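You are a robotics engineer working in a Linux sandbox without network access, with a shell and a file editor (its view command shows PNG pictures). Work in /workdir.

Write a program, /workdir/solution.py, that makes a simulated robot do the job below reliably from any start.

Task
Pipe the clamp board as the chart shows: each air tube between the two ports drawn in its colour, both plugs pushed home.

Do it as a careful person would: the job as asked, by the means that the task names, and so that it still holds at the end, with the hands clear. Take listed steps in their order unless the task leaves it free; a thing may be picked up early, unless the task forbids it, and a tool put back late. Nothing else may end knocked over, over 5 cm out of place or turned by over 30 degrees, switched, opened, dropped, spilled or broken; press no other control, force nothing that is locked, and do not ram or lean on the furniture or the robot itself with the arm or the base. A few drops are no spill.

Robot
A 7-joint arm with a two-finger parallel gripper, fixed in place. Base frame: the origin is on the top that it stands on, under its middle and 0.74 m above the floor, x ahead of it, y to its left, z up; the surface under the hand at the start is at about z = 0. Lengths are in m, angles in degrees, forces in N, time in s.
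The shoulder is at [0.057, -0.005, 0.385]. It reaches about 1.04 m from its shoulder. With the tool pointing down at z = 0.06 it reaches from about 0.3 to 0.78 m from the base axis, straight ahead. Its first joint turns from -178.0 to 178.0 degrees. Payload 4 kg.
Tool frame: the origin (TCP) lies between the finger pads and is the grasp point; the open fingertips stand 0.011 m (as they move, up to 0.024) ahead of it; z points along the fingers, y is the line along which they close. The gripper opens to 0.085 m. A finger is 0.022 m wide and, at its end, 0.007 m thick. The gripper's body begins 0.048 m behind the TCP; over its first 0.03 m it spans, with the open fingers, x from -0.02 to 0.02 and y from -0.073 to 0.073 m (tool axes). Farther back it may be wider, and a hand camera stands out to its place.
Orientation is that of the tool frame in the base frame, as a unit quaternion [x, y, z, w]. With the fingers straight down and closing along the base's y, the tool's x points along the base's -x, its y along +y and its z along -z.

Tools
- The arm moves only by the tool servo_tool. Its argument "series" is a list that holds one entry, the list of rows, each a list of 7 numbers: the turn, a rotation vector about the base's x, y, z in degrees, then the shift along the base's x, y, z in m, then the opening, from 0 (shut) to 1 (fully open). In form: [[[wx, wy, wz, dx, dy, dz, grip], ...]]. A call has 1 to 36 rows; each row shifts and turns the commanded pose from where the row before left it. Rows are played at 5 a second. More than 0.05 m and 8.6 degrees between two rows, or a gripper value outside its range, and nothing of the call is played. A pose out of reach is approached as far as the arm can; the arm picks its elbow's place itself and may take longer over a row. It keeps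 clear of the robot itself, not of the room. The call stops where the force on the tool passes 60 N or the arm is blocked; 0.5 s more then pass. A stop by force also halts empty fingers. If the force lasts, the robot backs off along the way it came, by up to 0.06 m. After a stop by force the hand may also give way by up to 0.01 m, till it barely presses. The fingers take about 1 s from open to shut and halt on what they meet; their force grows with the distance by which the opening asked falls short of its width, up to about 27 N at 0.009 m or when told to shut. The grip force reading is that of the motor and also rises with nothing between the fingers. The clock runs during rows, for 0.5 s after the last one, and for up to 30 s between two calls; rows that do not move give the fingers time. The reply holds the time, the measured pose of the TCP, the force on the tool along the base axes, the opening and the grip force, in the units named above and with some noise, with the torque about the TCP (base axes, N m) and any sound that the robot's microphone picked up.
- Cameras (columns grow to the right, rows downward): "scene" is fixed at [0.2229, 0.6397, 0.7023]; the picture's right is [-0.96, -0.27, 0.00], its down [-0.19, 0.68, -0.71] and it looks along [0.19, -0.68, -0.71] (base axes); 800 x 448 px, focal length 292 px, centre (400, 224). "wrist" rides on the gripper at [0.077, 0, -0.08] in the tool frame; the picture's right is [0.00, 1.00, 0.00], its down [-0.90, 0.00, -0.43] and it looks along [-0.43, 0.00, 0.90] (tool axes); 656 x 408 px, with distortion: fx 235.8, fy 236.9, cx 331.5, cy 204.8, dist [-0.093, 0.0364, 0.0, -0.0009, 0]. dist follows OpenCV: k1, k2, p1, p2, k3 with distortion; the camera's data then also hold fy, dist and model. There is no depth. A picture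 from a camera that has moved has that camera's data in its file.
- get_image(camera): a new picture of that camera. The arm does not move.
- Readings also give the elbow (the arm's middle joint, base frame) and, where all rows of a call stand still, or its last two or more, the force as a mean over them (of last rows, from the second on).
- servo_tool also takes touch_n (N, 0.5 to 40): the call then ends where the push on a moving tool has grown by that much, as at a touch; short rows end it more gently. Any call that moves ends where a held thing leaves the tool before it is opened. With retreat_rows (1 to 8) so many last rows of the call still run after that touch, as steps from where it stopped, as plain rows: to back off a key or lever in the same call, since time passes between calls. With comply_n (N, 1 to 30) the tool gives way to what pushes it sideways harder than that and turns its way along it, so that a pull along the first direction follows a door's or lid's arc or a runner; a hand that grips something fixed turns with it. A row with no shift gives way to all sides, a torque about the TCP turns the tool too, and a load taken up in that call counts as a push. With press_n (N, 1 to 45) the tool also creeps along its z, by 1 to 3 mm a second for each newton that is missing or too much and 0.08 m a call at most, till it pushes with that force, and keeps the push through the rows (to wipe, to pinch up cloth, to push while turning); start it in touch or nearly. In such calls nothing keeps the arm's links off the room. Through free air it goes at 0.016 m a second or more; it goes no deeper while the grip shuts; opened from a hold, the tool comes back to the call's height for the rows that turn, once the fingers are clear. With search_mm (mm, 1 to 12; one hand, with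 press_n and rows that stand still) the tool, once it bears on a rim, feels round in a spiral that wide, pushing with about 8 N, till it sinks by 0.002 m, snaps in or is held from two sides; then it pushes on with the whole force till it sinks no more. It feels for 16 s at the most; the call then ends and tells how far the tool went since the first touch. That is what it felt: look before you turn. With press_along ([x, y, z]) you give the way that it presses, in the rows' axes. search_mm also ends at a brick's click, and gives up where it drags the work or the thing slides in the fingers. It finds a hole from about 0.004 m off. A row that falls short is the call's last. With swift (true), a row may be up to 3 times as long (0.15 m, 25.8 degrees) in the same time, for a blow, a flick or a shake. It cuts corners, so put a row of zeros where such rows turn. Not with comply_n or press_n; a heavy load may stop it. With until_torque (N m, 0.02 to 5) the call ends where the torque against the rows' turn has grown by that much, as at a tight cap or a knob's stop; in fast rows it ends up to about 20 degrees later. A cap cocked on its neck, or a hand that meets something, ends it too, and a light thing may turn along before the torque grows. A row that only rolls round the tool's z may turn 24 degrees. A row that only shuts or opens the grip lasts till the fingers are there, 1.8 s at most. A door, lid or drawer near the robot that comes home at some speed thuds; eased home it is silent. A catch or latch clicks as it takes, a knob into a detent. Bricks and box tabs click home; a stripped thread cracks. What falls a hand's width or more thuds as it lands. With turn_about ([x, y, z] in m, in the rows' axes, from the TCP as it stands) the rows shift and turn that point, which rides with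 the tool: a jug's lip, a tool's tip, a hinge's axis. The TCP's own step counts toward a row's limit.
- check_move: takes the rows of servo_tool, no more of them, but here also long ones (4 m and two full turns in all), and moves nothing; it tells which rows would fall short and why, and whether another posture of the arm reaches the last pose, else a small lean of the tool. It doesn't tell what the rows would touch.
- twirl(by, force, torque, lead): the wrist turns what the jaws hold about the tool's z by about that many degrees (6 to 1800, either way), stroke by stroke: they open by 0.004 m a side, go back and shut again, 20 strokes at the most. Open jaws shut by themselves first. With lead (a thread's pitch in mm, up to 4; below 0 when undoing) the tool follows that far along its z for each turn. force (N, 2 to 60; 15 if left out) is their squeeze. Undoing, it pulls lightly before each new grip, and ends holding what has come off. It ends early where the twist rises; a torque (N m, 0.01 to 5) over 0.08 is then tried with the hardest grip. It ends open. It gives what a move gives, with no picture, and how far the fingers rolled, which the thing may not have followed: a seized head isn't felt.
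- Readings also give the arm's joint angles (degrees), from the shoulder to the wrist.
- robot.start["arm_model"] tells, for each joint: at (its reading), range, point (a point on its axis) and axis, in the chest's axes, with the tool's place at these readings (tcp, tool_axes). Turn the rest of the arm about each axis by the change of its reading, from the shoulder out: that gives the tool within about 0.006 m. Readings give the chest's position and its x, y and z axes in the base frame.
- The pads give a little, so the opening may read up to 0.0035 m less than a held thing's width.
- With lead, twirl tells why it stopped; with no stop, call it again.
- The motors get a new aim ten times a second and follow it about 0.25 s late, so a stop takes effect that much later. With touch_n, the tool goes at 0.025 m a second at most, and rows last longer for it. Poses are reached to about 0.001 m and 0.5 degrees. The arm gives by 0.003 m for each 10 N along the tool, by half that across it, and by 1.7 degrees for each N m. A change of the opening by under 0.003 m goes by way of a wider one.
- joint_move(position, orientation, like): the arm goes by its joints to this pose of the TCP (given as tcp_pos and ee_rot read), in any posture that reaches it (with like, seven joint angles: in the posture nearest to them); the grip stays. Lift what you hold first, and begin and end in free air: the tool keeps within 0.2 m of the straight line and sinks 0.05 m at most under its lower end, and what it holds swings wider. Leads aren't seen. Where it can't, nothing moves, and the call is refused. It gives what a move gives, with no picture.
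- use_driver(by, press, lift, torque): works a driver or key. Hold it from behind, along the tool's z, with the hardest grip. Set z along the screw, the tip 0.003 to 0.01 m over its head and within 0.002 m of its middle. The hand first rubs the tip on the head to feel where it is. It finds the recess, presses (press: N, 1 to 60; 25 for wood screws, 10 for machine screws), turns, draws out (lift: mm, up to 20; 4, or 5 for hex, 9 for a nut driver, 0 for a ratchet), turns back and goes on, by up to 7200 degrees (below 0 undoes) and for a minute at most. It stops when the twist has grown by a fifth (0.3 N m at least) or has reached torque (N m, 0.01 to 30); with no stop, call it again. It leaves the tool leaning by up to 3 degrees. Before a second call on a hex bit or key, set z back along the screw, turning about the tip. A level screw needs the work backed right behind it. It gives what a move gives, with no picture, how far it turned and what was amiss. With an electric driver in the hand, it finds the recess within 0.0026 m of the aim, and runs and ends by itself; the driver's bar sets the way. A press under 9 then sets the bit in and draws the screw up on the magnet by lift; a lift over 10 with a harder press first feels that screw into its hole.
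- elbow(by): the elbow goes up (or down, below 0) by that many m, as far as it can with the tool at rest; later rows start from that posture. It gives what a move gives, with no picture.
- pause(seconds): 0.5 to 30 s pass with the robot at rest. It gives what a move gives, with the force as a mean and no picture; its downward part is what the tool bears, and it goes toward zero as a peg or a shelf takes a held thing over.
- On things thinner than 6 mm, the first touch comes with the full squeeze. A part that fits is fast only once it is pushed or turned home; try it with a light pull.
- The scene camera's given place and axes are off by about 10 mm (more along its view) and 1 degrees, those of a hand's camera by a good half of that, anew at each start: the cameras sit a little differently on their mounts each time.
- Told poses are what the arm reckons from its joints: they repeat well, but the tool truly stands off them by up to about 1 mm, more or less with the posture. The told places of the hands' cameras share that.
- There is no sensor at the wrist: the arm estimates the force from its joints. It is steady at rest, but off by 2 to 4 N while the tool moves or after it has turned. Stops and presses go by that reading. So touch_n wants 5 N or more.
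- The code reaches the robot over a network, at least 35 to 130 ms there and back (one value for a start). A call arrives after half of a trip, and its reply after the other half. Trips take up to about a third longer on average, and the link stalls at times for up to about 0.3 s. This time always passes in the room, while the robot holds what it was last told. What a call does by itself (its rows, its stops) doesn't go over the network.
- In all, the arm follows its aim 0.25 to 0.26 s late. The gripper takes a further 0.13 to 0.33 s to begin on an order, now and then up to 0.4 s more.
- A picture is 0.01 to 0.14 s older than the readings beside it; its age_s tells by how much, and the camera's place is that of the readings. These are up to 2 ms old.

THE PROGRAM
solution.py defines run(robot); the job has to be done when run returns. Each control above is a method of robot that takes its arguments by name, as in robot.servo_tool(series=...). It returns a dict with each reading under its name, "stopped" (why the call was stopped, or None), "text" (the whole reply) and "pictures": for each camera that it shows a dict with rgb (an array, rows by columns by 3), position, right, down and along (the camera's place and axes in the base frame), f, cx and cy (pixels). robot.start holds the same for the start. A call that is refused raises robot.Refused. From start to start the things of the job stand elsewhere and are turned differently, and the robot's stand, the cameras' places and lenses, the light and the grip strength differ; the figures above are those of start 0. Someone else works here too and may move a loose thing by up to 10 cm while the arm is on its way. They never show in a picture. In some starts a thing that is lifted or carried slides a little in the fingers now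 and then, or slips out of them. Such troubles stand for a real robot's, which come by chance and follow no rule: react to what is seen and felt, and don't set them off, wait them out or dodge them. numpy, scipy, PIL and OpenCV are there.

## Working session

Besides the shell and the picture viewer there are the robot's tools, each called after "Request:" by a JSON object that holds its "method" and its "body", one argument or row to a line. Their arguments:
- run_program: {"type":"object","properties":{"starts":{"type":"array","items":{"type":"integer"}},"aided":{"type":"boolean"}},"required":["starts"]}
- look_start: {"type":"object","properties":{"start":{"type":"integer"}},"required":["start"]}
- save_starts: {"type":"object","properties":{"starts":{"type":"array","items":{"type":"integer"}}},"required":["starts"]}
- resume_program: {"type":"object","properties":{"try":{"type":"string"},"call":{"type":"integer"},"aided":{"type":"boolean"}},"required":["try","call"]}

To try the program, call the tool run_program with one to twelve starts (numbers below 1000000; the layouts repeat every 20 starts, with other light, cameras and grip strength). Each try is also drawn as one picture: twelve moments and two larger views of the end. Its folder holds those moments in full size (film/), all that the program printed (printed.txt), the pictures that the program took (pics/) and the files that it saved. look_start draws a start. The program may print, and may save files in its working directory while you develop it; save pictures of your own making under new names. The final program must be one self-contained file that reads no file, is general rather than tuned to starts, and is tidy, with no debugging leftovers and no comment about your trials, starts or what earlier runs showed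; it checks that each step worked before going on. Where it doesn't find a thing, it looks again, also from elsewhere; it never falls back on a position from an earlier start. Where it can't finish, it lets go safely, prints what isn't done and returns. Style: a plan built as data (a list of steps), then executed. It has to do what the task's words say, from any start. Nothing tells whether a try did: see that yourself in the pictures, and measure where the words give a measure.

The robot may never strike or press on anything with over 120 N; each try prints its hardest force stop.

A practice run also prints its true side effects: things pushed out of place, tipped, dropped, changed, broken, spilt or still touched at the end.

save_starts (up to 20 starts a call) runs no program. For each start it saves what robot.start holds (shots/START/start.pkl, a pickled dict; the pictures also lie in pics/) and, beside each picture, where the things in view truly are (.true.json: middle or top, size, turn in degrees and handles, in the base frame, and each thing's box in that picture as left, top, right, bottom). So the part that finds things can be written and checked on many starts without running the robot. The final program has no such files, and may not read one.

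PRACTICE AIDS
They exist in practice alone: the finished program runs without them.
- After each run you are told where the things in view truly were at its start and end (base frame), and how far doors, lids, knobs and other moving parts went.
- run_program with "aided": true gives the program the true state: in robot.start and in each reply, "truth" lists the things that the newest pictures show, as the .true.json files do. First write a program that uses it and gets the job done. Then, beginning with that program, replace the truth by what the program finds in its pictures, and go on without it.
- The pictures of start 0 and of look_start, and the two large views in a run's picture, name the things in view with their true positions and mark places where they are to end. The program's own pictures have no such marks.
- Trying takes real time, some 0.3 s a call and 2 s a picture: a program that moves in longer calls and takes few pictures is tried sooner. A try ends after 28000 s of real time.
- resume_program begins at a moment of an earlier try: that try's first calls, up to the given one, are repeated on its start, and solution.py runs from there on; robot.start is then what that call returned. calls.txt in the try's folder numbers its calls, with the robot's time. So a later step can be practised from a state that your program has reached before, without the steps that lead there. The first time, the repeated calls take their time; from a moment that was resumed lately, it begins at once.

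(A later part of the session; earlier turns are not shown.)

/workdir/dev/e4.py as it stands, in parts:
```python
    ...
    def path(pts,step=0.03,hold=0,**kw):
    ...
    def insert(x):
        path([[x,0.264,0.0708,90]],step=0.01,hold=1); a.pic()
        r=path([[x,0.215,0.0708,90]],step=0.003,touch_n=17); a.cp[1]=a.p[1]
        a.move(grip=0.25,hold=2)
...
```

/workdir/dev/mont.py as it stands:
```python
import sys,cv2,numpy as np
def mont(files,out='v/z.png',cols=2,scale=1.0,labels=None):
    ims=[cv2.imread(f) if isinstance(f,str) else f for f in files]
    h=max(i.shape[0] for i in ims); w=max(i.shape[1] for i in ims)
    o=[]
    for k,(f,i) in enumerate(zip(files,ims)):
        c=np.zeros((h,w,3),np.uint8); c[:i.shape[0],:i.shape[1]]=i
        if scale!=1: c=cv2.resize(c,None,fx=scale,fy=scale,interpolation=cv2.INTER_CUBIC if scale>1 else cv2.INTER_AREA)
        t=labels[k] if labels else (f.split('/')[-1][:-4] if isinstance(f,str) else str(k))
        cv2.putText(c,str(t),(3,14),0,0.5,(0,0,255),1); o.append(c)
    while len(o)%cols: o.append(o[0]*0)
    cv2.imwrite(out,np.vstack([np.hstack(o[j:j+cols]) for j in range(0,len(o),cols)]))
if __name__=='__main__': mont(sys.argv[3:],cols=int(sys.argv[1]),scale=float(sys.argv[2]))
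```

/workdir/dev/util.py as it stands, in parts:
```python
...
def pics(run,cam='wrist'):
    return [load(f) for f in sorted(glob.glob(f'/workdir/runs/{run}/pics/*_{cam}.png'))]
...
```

```bash
cd /workdir; grep -v "      at" runs/008_start1/log.txt | cut -c1-190 | head -90; python3 -c "
import sys; sys.path.insert(0,'dev')
from util import *
P=pics('008_start1','scene')[1:]
mont([p['rgb'][130:,100:700,::-1] for p in P],cols=3,labels=[p['file'][-13:-10] for p in P])"
```

```text
  20.9 calibrate 38 35 0.2336 [ 0.0055 -0.0026 -0.0048 -0.0023 -0.0092  0.0052  0.2604  0.2301  0.0012  0.0013]
  27.6 chart {'yellow': [9, 7], 'red': [8, 4], 'green': [6, 5], 'blue': [3, 1], 'orange': [2, 0]} 0.26
  33.3    option green len 0.396 [0.2953 0.1601 0.4941 0.1589 0.6885 0.1716] cost 8.0 22 ['red']
  33.3    option red len 0.4 [-0.2747  0.0841 -0.0813  0.1317  0.1074  0.1953] cost 0.0 50 []
  33.3    option orange len 0.396 [0.1924 0.1676 0.3899 0.1322 0.5852 0.1121] cost 0.0 16 []
  33.3    option blue len 0.396 [0.2128 0.0402 0.4124 0.0432 0.6075 0.0583] cost 8.0 None ['red']
  33.3    option yellow len 0.4 [-0.1922  0.0337  0.006   0.0499  0.2027  0.0782] cost 0.0 88 []
  43.9 move orange held 0.064 from 0.2565 0.1585 to -0.21 Lane(end=0.09, out=np.float64(0.2262000000000001))
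  60.8    option green len 0.396 [0.291  0.1679 0.4912 0.1607 0.687  0.1715] cost 8.0 22 ['red']
  60.8    option orange len 0.396 [-0.2761  0.2268 -0.0757  0.2222  0.12    0.2039] cost 1.5 50 []
  60.8    option red len 0.4 [-0.2747  0.0842 -0.0812  0.1318  0.107   0.1973] cost 10.0 50 []
  60.8    option blue len 0.396 [0.2127 0.0414 0.4131 0.0431 0.609  0.0582] cost 8.0 None ['red']
  60.8    option yellow len 0.4 [-0.1922  0.0337  0.0065  0.0502  0.204   0.0781] cost 0.0 88 []
  71.8 move yellow held 0.352 from 0.1567 0.0733 to 0.108 Lane(end=0.15, out=np.float64(0.06500000000000003))
  89.7    option green len 0.396 [0.2925 0.1679 0.4919 0.1606 0.687  0.1712] cost 8.0 22 ['red']
  89.7    option orange len 0.396 [-0.2761  0.2268 -0.0757  0.2219  0.12    0.204 ] cost 1.5 50 []
  89.7    option red len 0.4 [-0.2747  0.0843 -0.0811  0.1316  0.107   0.1973] cost 10.0 50 []
  89.7    option blue len 0.396 [0.2128 0.0414 0.4132 0.0432 0.609  0.0586] cost 8.0 None ['red']
  89.7    option yellow len 0.396 [-0.2431  0.0446 -0.0435  0.065   0.1531  0.0645] cost 1.5 50 []
 101.1 move orange held 0.2 from -0.0757 0.2221 to -0.104 Lane(end=0.09, out=np.float64(0.2262000000000001))
 114.8    option green len 0.392 [0.2924 0.1679 0.4891 0.16   0.6855 0.1715] cost 8.0 22 ['red']
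 114.8    option red len 0.396 [-0.2747  0.0844 -0.0797  0.1317  0.1065  0.1946] cost 0.0 50 []
 114.8    option blue len 0.396 [0.2127 0.041  0.4132 0.0431 0.609  0.0582] cost 8.0 None ['red']
 114.8    option yellow len 0.4 [-0.2431  0.0444 -0.0448  0.0648  0.1545  0.0655] cost 1.5 50 []
 124.4 move red held 0.2 from -0.0802 0.132 to -0.094 Lane(end=0.1, out=np.float64(0.10920000000000005))
 138.4    option green len 0.396 [0.291  0.167  0.4904 0.1599 0.6855 0.1716] cost 0.0 22 []
 138.4    option blue len 0.396 [0.2115 0.0401 0.4117 0.0428 0.6075 0.0582] cost 0.0 None []
 138.4    option yellow len 0.396 [-0.2431  0.0445 -0.0435  0.0653  0.1531  0.0644] cost 1.5 50 []
 150.2 move green held 0.088 from 0.3789 0.1625 to -0.21 Lane(end=0.09, out=np.float64(0.15600000000000006))
 168.0    option blue len 0.396 [0.2114 0.0407 0.4117 0.0428 0.6075 0.0582] cost 0.0 None []
 168.0    option yellow len 0.396 [-0.2431  0.0444 -0.0435  0.0649  0.1531  0.0646] cost 1.5 50 []
 176.4 move yellow held 0.2 from -0.0439 0.065 to -0.044 Lane(end=0.15, out=np.float64(0.06500000000000003))
 190.1    option blue len 0.4 [0.2115 0.0413 0.4105 0.0431 0.609  0.058 ] cost 0.0 None []
 199.1 plug yellow [0.4119 0.2999 0.0057] [0.9962 0.0872 0.0028] 0.0
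 200.5 plug yellow [0.4113 0.3002 0.0064] [ 0.996   0.0878 -0.0146] 0.0
 205.8 held [-0.0171 -0.      0.0185] [-1.     -0.     -0.0032]
 205.8 in hand [-0.0199 -0.0001  0.0207] [-0.9931 -0.007  -0.1167] 0.0031
 217.0 in hand [-0.0208  0.0001  0.0211] [-0.9895  0.0093 -0.144 ] 0.0015
 218.8 depth 0.0046
 220.9 depth 0.0144 snap
 235.5 plug yellow [0.4995 0.5005 0.0047] [-0.8697  0.4921  0.0376] 0.0
 237.1 plug yellow [0.4989 0.5007 0.0037] [-0.8734  0.4869 -0.0048] 0.0
 242.6 held [-0.0169  0.      0.0186] [-1.      0.     -0.0015]
 242.6 in hand [-0.019  -0.0003  0.0228] [-0.9997 -0.0202  0.0124] 0.0004
 249.1 in hand [-0.0215 -0.0001  0.0222] [-0.9943 -0.016  -0.1054] 0.0012
 250.9 depth 0.0048
 253.3 depth 0.0135 snap
 266.0 plug red [0.3622 0.3325 0.0066] [ 0.9955 -0.0942 -0.0128] 0.0
 267.5 plug red [0.362  0.3327 0.0069] [ 0.9953 -0.0937 -0.0226] 0.0
 274.7 held [-0.0172  0.      0.0186] [-1.      0.     -0.0015]
 274.7 in hand [-0.0205  0.0002  0.0214] [-0.996  -0.0194 -0.0876] 0.0
 282.6 in hand [-0.0218 -0.0002  0.0225] [-0.9936 -0.0119 -0.1121] 0.0
 284.4 depth 0.0043
 286.5 depth 0.0139 snap
 300.3 plug red [0.4159 0.4324 0.0044] [-0.9987  0.0517 -0.0026] 0.0
 301.7 plug red [0.4157 0.4323 0.0042] [-0.9986  0.053  -0.0026] 0.0
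 306.3 held [-0.0172  0.      0.0183] [-1.     -0.      0.0027]
 306.3 in hand [-0.0211  0.      0.023 ] [-0.9957  0.0078 -0.0924] 0.0023
 314.9 in hand [-0.0218  0.0001  0.0218] [-0.991  -0.0072 -0.1338] 0.0
 316.7 depth 0.0055
 318.9 depth 0.0133 snap
 332.0 plug green [0.3531 0.3755 0.0052] [ 0.9999 -0.0043 -0.0158] 0.0
 333.5 plug green [0.3527 0.376  0.0064] [ 0.9997 -0.005  -0.0246] 0.0
 339.6 held [-0.0179  0.      0.0183] [-1.      0.      0.0006]
 339.6 in hand [-0.0221  0.0002  0.0216] [-0.9856  0.0024 -0.1688] 0.0023
 348.8 in hand [-0.0227  0.0003  0.0216] [-0.9827  0.0142 -0.1845] 0.0039
 350.6 depth 0.0062
 352.9 depth 0.0142 snap
 366.7 plug green [0.3384 0.4569 0.0058] [-0.9713  0.2378 -0.0099] 0.0
 368.1 plug green [0.338  0.4568 0.0054] [-0.9707  0.2402  0.0037] 0.0009
 375.6 TROUBLE connect ('green', 5) the fingers did not close on one tube
 391.1 plug green [0.3389 0.4593 0.0038] [-0.9694  0.2453  0.0115] 0.0
 392.6 plug green [0.3385 0.4593 0.0041] [-0.97    0.2422  0.0214] 0.0018
 396.8 TROUBLE connect ('green', 5) the fingers did not close on one tube
 412.1 plug green [0.3334 0.4683 0.0048] [-0.9391  0.3434 -0.0134] 0.0
 413.6 plug green [0.3326 0.4684 0.0045] [-0.9388  0.3445  0.0017] 0.0
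 420.9 held [-0.0178  0.      0.0194] [-1.     -0.      0.0026]
 420.9 in hand [-0.0219  0.0001  0.0248] [-0.9943 -0.01   -0.1062] 0.0004
 429.8 in hand [-0.0229 -0.0001  0.024 ] [-0.9917 -0.0026 -0.1286] 0.0044
 431.6 depth 0.0062
 433.8 depth 0.0141 snap
 447.3 plug blue [0.8667 0.2884 0.0057] [ 0.9991  0.0176 -0.0382] 0.0
 448.3 plug blue [0.8664 0.2884 0.0058] [ 0.9996  0.0281 -0.0098] 0.0
 451.6 TROUBLE connect ('blue', 3) the hand does not get to its place
 464.3 plug blue [0.8664 0.2885 0.0059] [ 0.9994  0.0215 -0.0272] 0.0
 465.3 plug blue [0.8645 0.2893 0.0076] [ 0.9994  0.0196 -0.0299] 0.0
 468.7 TROUBLE connect ('blue', 3) the hand does not get to its place
 481.8 plug blue [0.8518 0.2936 0.0192] [ 0.9954 -0.0058 -0.0956] 0.0
 482.8 plug blue [0.8527 0.2932 0.0183] [ 0.9962 -0.0035 -0.0874] 0.0021
 486.2 TROUBLE connect ('blue', 3) the hand does not get to its place
```

View /workdir/v/z.png

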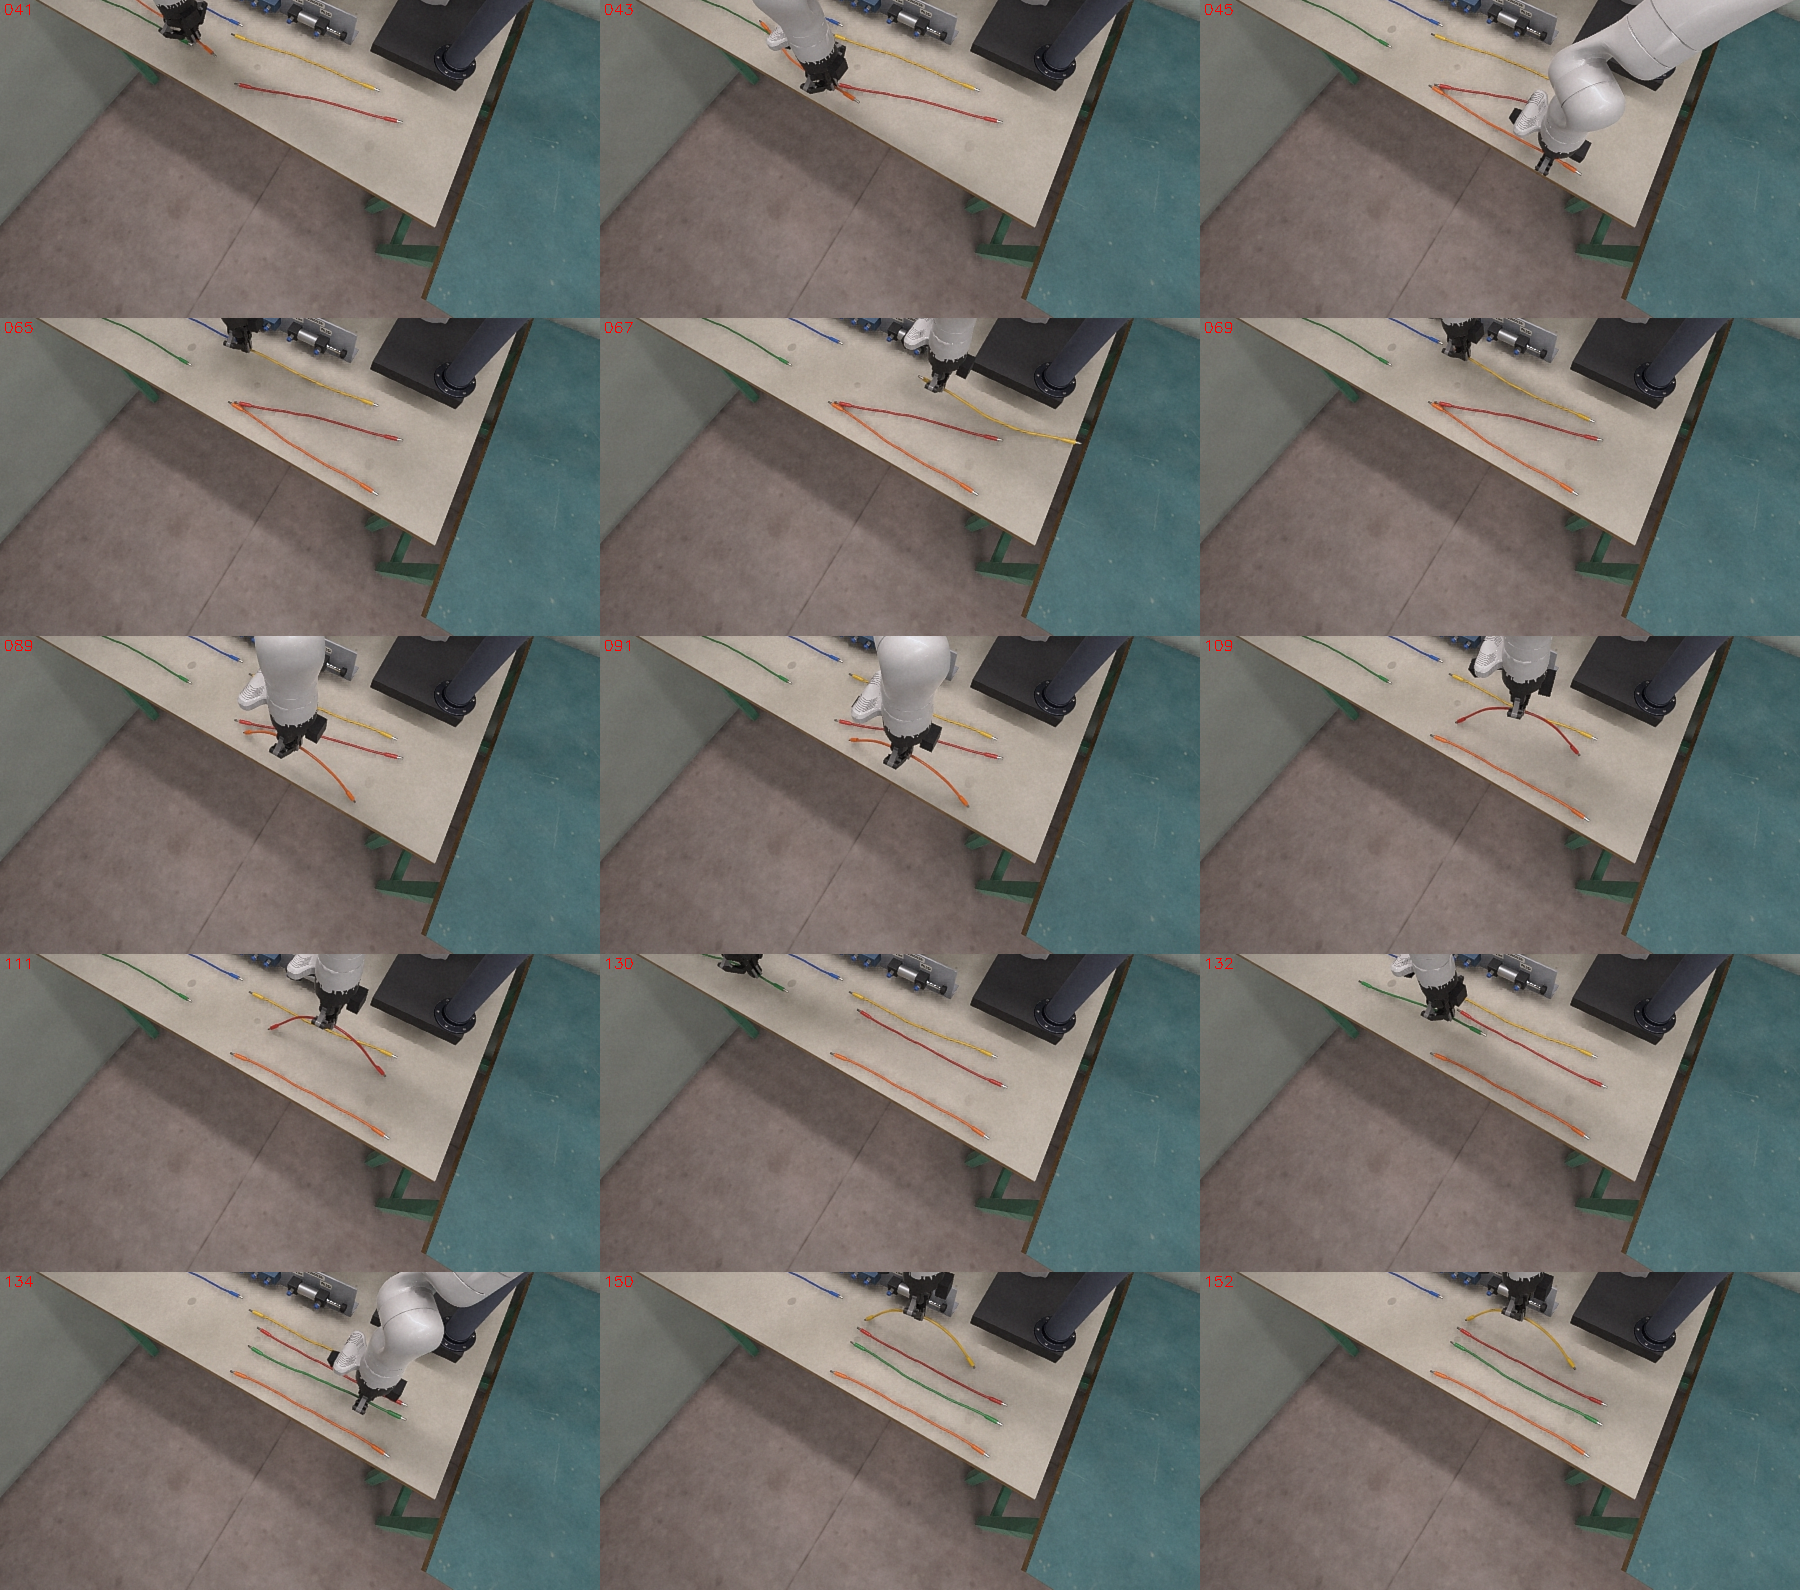

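```bash
cd /workdir && cat dev/e4.py | head -70; cat >> dev/util.py <<'EOF'
def surveys(run,lo=0,hi=9999,which=None,cols=4,scale=0.75):
    P=[p for p in pics(run) if abs(p['position'][2]-0.32)<0.01 and lo<=int(p['file'].split('/')[-1].split('_')[0])<=hi and (which is None or (p['position'][0]>0.45)==which)]
    mont([p['rgb'][:300,:,::-1] for p in P],cols=cols,scale=scale,labels=[p['file'].split('/')[-1].split('_')[0] for p in P])
EOF
python3 -c "
import sys; sys.path.insert(0,'dev')
from util import *
surveys('008_start1',155,360,cols=3,scale=1)"
```

```text
def run(robot):
    a=Arm(robot); a.psi=180.0 if robot.start['joint angles'][6]>0 else -180.0
    def path(pts,step=0.03,hold=0,**kw):
        rows=[]; cur=np.r_[a.cp,a.psi]
        for q in pts:
            d=np.array(q,float)-cur; n=int(max(1,np.ceil(np.linalg.norm(d[:3])/step),np.ceil(abs(d[3])/8)))
            rows+=[[0,0,d[3]/n,*(d[:3]/n),min(a.grip,1)]]*n; cur=cur+d
        rows+=[[0]*6+[a.grip]]*hold
        for i in range(0,len(rows),36):
            r=a.up(robot.servo_tool(series=[[[float(x) for x in row] for row in rows[i:i+36]]],**kw))
            if r['stopped'] or 'heard' in r: print('!!',r['stopped'],r.get('heard'))
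            if r['stopped']: break
        a.cp=cur[:3]; a.psi=cur[3]; a.cR=down(a.psi)
        print(cur.round(3),'e',np.round((a.p-a.cp)*1e3,1),np.round(Rot.from_matrix(a.R@a.cR.T).as_rotvec(degrees=True),1),r['wrist_force'],a.gap,r['joint angles'],r['elbow'],r['time'])
        return r
    def plugs(col):
        path([[*a.cp[:2],0.14,a.psi],[0.42,0.36,0.25,90]],step=0.048)
        T=a.pic()['truth']; T=T['things'] if isinstance(T,dict) else T
        C=np.array([t for t in T if t['name']==col+' air tube'][0]['corners']); o=[]
        for t in T:
            if t['name']==col+' tube plug':
                c=np.array(t['centre']); e=C[np.linalg.norm(C-c,axis=1).argmin()]; u=(e-c)/np.linalg.norm(e-c)
                o.append((c+u*0.008,(np.degrees(np.arctan2(u[1],u[0]))+110)%360-110,t.get('tilt')))
        print(col,o); return sorted(o,key=lambda q:q[0][0])
    def pick(q):
        g,psi,_=q; a.grip=0.28
        path([[g[0],g[1],0.12,psi]],step=0.048); path([[g[0],g[1],g[2]+0.045,psi]]); a.pic()
        path([[g[0],g[1],g[2]+0.0205,psi]],step=0.01); a.move(grip=0,hold=2)
    def insert(x):
        path([[x,0.264,0.0708,90]],step=0.01,hold=1); a.pic()
        r=path([[x,0.215,0.0708,90]],step=0.003,touch_n=17); a.cp[1]=a.p[1]
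        a.move(grip=0.25,hold=2)
    path([[*a.cp[:2],0.42,a.psi],[0.45,0.33,0.42,90]],step=0.048)
    r=a.up(robot.elbow(by=0.2)); print(r['text'])
    for col,y in (('green',0.385),('orange',0.35),('blue',0.29)):
        q=plugs(col)[0]; pick(q)
        path([[*a.cp[:2],0.06,a.psi],[0.42,y,0.06,0],[0.06,y,0.06,0],[0.05,y,0.03,0]]); a.move(grip=0.28,hold=2)
    for col,x1,x2 in (('yellow',0.73,0.63),('red',0.69,0.49),('green',0.59,0.53),('blue',0.45,0.34),('orange',0.41,0.26)):
        q=plugs(col)[1]; pick(q)
        path([[*a.cp[:2],0.10,a.psi],[max(x1-0.08,a.cp[0]),0.36,0.10,165],[x1,0.29,0.10,90],[x1,0.272,0.08,90]])
        insert(x1-0.0003)
        q=plugs(col)[0]; pick(q)
        path([[*a.cp[:2],0.10,a.psi],[x2,0.29,0.10,90],[x2,0.272,0.08,90]])
        insert(x2-0.0003)
    plugs('red')
```

View /workdir/v/z.png

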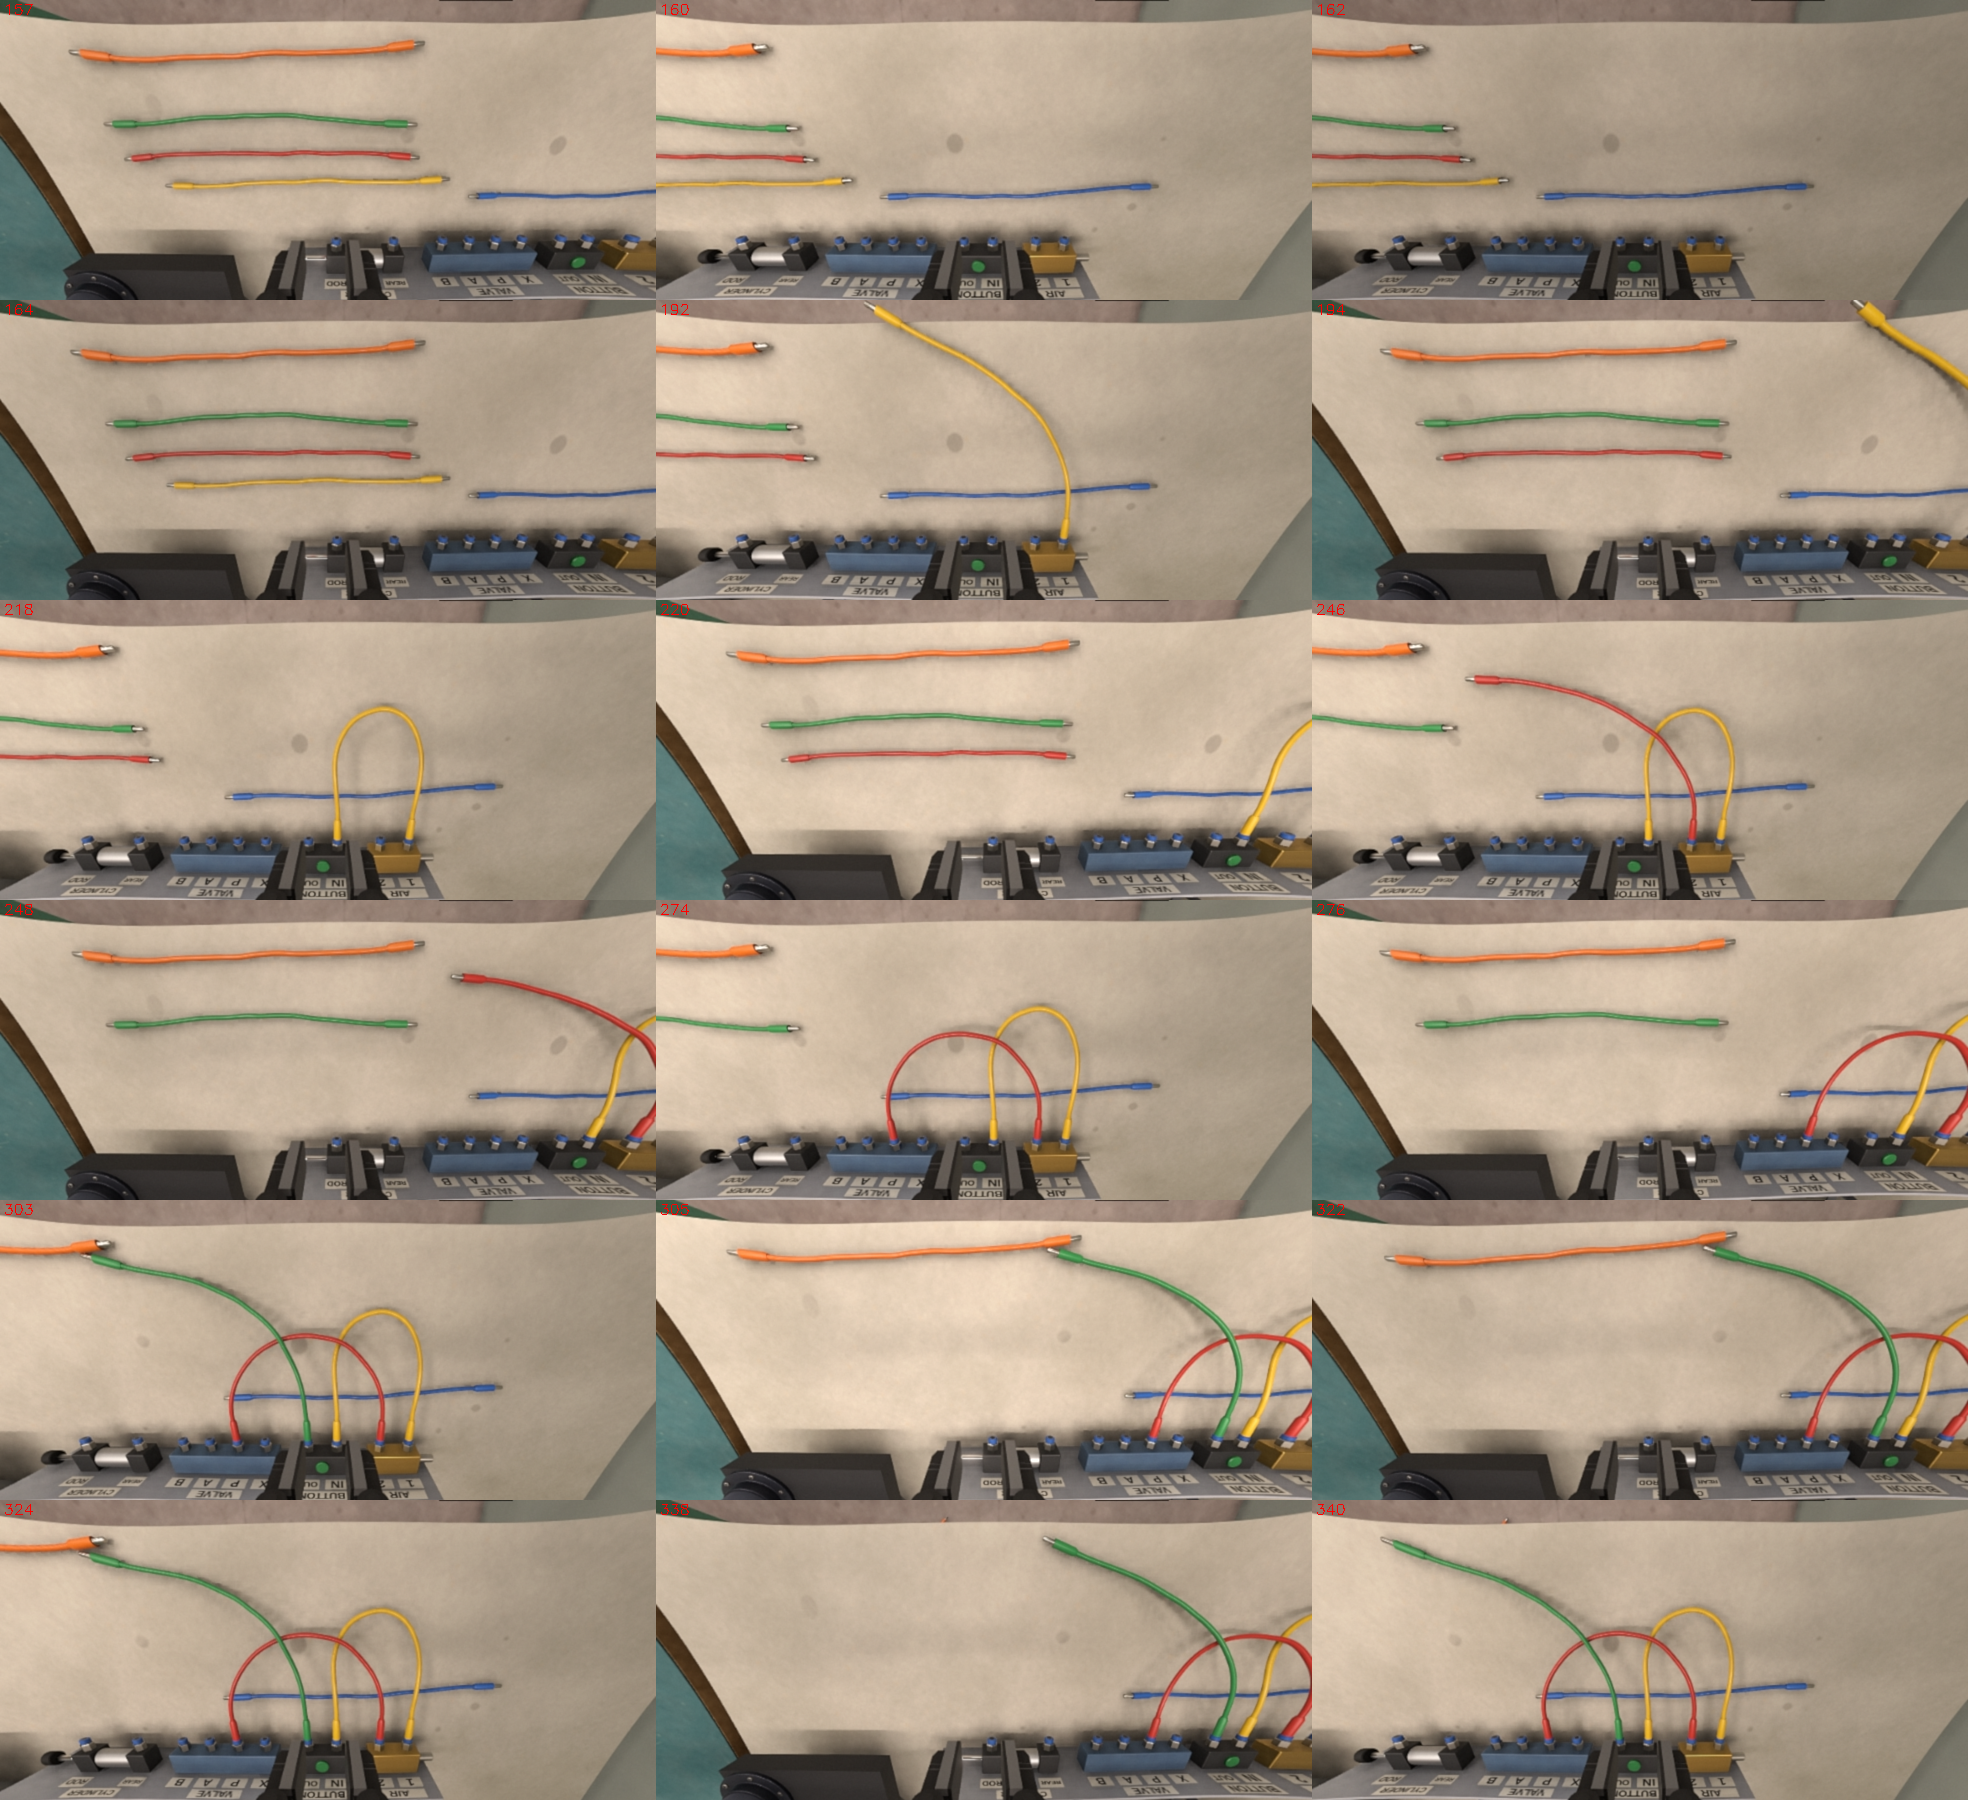

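```bash
cd /workdir && for s in 5 9; do echo == $s; grep -v "      at\|option\|in hand\|held \[" runs/008_start$s/log.txt | cut -c1-120 | awk '!(/plug / && (++n%2==1) && !/TROUBLE/)' | head -48; done; python3 -c "
import sys; sys.path.insert(0,'dev')
from util import *
ims=[];lab=[]
for r in ('008_start5','008_start9'):
    P=[p for p in pics(r) if abs(p['position'][2]-0.32)<0.01]
    P=[p for p in P if p['position'][0]>0.45][5:14]+[p for p in P if p['position'][0]<0.45][-9::4]
    ims+=[p['rgb'][:300,:,::-1] for p in P]; lab+=[r[-1]+':'+p['file'][-13:-10] for p in P]
mont(ims,cols=4,scale=.75,labels=lab)"
```

```text
== 5
  27.5 calibrate 40 38 0.0717 [-0.0048 -0.0019  0.0044  0.0022  0.0097 -0.0013  0.2591  0.2304  0.0011  0.0019]
  33.8 chart {'yellow': [9, 7], 'red': [8, 4], 'green': [6, 5], 'blue': [3, 1], 'orange': [2, 0]} 0.258
  50.8 move blue held 0.088 from 0.2553 0.0788 to -0.21 Lane(end=0.09, out=np.float64(0.18963000000000008))
  80.0 move red held 0.216 from -0.1028 0.09 to -0.058 Lane(end=0.12, out=np.float64(0.2244600000000001))
 102.9 move yellow held 0.2 from 0.0379 0.1318 to -0.044 Lane(end=0.15, out=np.float64(0.06450000000000003))
 129.1 move green held 0.064 from 0.352 0.2057 to -0.21 Lane(end=0.09, out=np.float64(0.15480000000000008))
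 158.1 move red held 0.208 from -0.0725 0.2214 to -0.086 Lane(end=0.1, out=np.float64(0.10836000000000004))
 184.2 move red held 0.2 from -0.0935 0.1172 to -0.094 Lane(end=0.1, out=np.float64(0.10836000000000004))
 209.9 move red held 0.2 from -0.0901 0.1085 to -0.094 Lane(end=0.1, out=np.float64(0.10836000000000004))
 234.4 plug yellow [0.4087 0.2819 0.0054] [ 0.9913 -0.1303 -0.0193] 0.0
 254.9 depth 0.0064
 257.5 depth 0.014 snap
 275.0 plug yellow [0.6836 0.4952 0.0448] [-0.1874  0.9814  0.0409] 0.0752
 280.9 TROUBLE connect ('yellow', 7) the hand does not get to its place
 300.1 plug yellow [0.6813 0.5048 0.0158] [-0.1977  0.9802  0.0124] 0.0721
 304.9 TROUBLE connect ('yellow', 7) the hand does not get to its place
 322.8 plug yellow [0.6833 0.4958 0.0429] [-0.1887  0.9816  0.0294] 0.082
 327.5 TROUBLE connect ('yellow', 7) the hand does not get to its place
 344.2 plug red [0.361  0.3279 0.0049] [ 0.9935 -0.1131 -0.0156] 0.0
 362.7 depth 0.004
 365.4 depth 0.0144 snap
 380.6 plug red [0.4007 0.3859 0.0045] [-0.983  -0.1836  0.0084] 0.0009
 397.3 depth 0.0065
 399.8 depth 0.0137 snap
 415.1 plug green [0.3819 0.3907 0.0051] [ 0.9999 -0.0166 -0.0004] 0.0
 421.1 TROUBLE connect ('green', 6) something is under the fingers
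 436.8 plug green [0.3822 0.3907 0.0042] [ 0.9996 -0.0171 -0.0245] 0.0
 442.7 TROUBLE connect ('green', 6) something is under the fingers
 458.2 plug green [0.3823 0.3908 0.0043] [ 0.9996 -0.0172 -0.0204] 0.0
 462.4 TROUBLE connect ('green', 6) something is under the fingers
 477.8 plug green [0.3815 0.3907 0.0058] [ 0.9998 -0.0181 -0.0103] 0.0
 481.8 TROUBLE connect ('green', 5) something is under the fingers
 497.2 plug green [0.3816 0.3908 0.0055] [ 0.9997 -0.0157 -0.018 ] 0.0
 503.3 TROUBLE connect ('green', 5) something is under the fingers
 518.9 plug green [0.3821 0.3908 0.0045] [ 0.9997 -0.0158 -0.0198] 0.0
 523.8 TROUBLE connect ('green', 5) something is under the fingers
 539.5 plug blue [0.3566 0.4067 0.0057] [ 0.9996 -0.0098 -0.025 ] 0.0
 547.0 TROUBLE connect ('blue', 3) the fingers did not close on one tube
 563.7 plug blue [0.3571 0.4061 0.0054] [ 0.9999 -0.016   0.0053] 0.0017
 569.2 TROUBLE connect ('blue', 3) the fingers did not close on one tube
 585.9 plug blue [0.3581 0.4048 0.0048] [ 0.9993 -0.0133 -0.036 ] 0.001
 590.4 TROUBLE connect ('blue', 3) the fingers did not close on one tube
 607.5 plug blue [0.3586 0.4058 0.0057] [ 0.9997 -0.0098 -0.0205] 0.0077
 613.8 TROUBLE connect ('blue', 1) the fingers did not close on one tube
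 630.7 plug blue [0.3601 0.4063 0.0054] [ 0.9998  0.0084 -0.0198] 0.001
 649.1 depth -0.0009
 650.5 TROUBLE connect ('blue', 1) the plug missed the bore
 666.1 plug blue [0.4357 0.3566 0.0055] [ 0.9691 -0.2464 -0.0041] 0.0
== 9
  21.7 calibrate 39 38 0.0692 [ 0.0076 -0.0046  0.0018 -0.0005  0.005  -0.0064  0.2599  0.2302  0.001   0.0007]
  28.8 chart {'yellow': [9, 7], 'red': [8, 4], 'green': [6, 5], 'blue': [3, 1], 'orange': [2, 0]} 0.26
  44.0 move orange held 0.128 from 0.3023 0.2055 to -0.176 Lane(end=0.09, out=np.float64(0.2262000000000001))
  72.5 move green held 0.152 from 0.3089 0.0739 to -0.152 Lane(end=0.09, out=np.float64(0.15600000000000006))
 101.6 move yellow held 0.2 from -0.0409 0.1061 to -0.044 Lane(end=0.15, out=np.float64(0.06500000000000003))
 124.8 move red held 0.224 from 0.0929 0.1803 to -0.07 Lane(end=0.1, out=np.float64(0.10920000000000005))
 149.9 move blue held 0.088 from 0.3099 0.1156 to -0.21 Lane(end=0.09, out=np.float64(0.19110000000000008))
 180.0 move red held 0.2 from -0.0997 0.1121 to -0.094 Lane(end=0.1, out=np.float64(0.10920000000000005))
 205.8 plug yellow [0.4144 0.2971 0.0048] [ 0.9993 -0.037  -0.0012] 0.0
 224.7 depth 0.0047
 227.3 depth 0.0144 snap
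 244.3 plug yellow [ 0.4872  0.5095 -0.0042] [-0.8382  0.5219 -0.1581] 0.0035
 251.3 TROUBLE connect ('yellow', 7) the fingers did not close on one tube
 270.4 plug yellow [ 0.5026  0.5088 -0.0039] [-0.8236  0.5447 -0.1581] 0.0353
 286.2 TROUBLE connect ('yellow', 7) a move stopped: stopped in row 2: the held thing left the tool; the commanded pose 
 300.4 plug yellow [0.458  0.4118 0.0068] [-0.9973 -0.0685  0.0267] 0.0
 318.6 depth 0.0056
 321.1 depth 0.0129 snap
 336.0 plug red [0.364  0.3327 0.0071] [ 0.9996 -0.0061  0.027 ] 0.0
 351.5 depth 0.0043
 353.9 depth 0.014 snap
 369.6 plug red [0.4129 0.4039 0.0047] [-0.9998 -0.0212 -0.0044] 0.0
 385.5 depth 0.0063
 387.9 depth 0.0139 snap
 403.4 plug green [0.3488 0.3784 0.0052] [ 0.9977 -0.0659 -0.0138] 0.0
 419.9 depth 0.0045
 422.6 depth 0.0141 snap
 437.6 plug green [0.3039 0.3998 0.0045] [-0.9971 -0.0729 -0.02  ] 0.0027
 447.2 TROUBLE connect ('green', 5) the fingers did not close on one tube
 462.7 plug green [0.3039 0.3963 0.0048] [-0.9963 -0.0848 -0.0111] 0.0
 470.1 TROUBLE connect ('green', 5) the fingers did not close on one tube
 486.4 plug green [0.3058 0.3953 0.0059] [-0.9918 -0.1261 -0.0213] 0.0
 489.4 TROUBLE connect ('green', 5) something is under the fingers
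 504.7 plug blue [0.3549 0.4117 0.006 ] [ 0.9991  0.0237 -0.0361] 0.0067
 508.4 TROUBLE connect ('blue', 3) something is under the fingers
 524.0 plug blue [0.3546 0.4116 0.0065] [ 0.9987  0.0223 -0.0452] 0.001
 528.6 TROUBLE connect ('blue', 3) something is under the fingers
 544.5 plug blue [0.3547 0.4117 0.0063] [ 0.9992  0.0257 -0.032 ] 0.0
 547.3 TROUBLE connect ('blue', 3) something is under the fingers
 563.1 plug blue [0.3554 0.4117 0.0054] [ 0.9987  0.0259 -0.0435] 0.0
 567.0 TROUBLE connect ('blue', 1) something is under the fingers
 582.7 plug blue [0.3555 0.4116 0.0053] [ 0.9988  0.0271 -0.0417] 0.0
 588.4 TROUBLE connect ('blue', 1) something is under the fingers
 604.4 plug blue [0.3551 0.4116 0.0059] [ 0.9988  0.0271 -0.0416] 0.0022
 610.2 TROUBLE connect ('blue', 1) something is under the fingers
 626.1 plug orange [0.3509 0.4514 0.0065] [ 0.9994  0.0329 -0.0067] 0.0
 641.6 depth 0.0064
 643.9 depth 0.0134 snap
```

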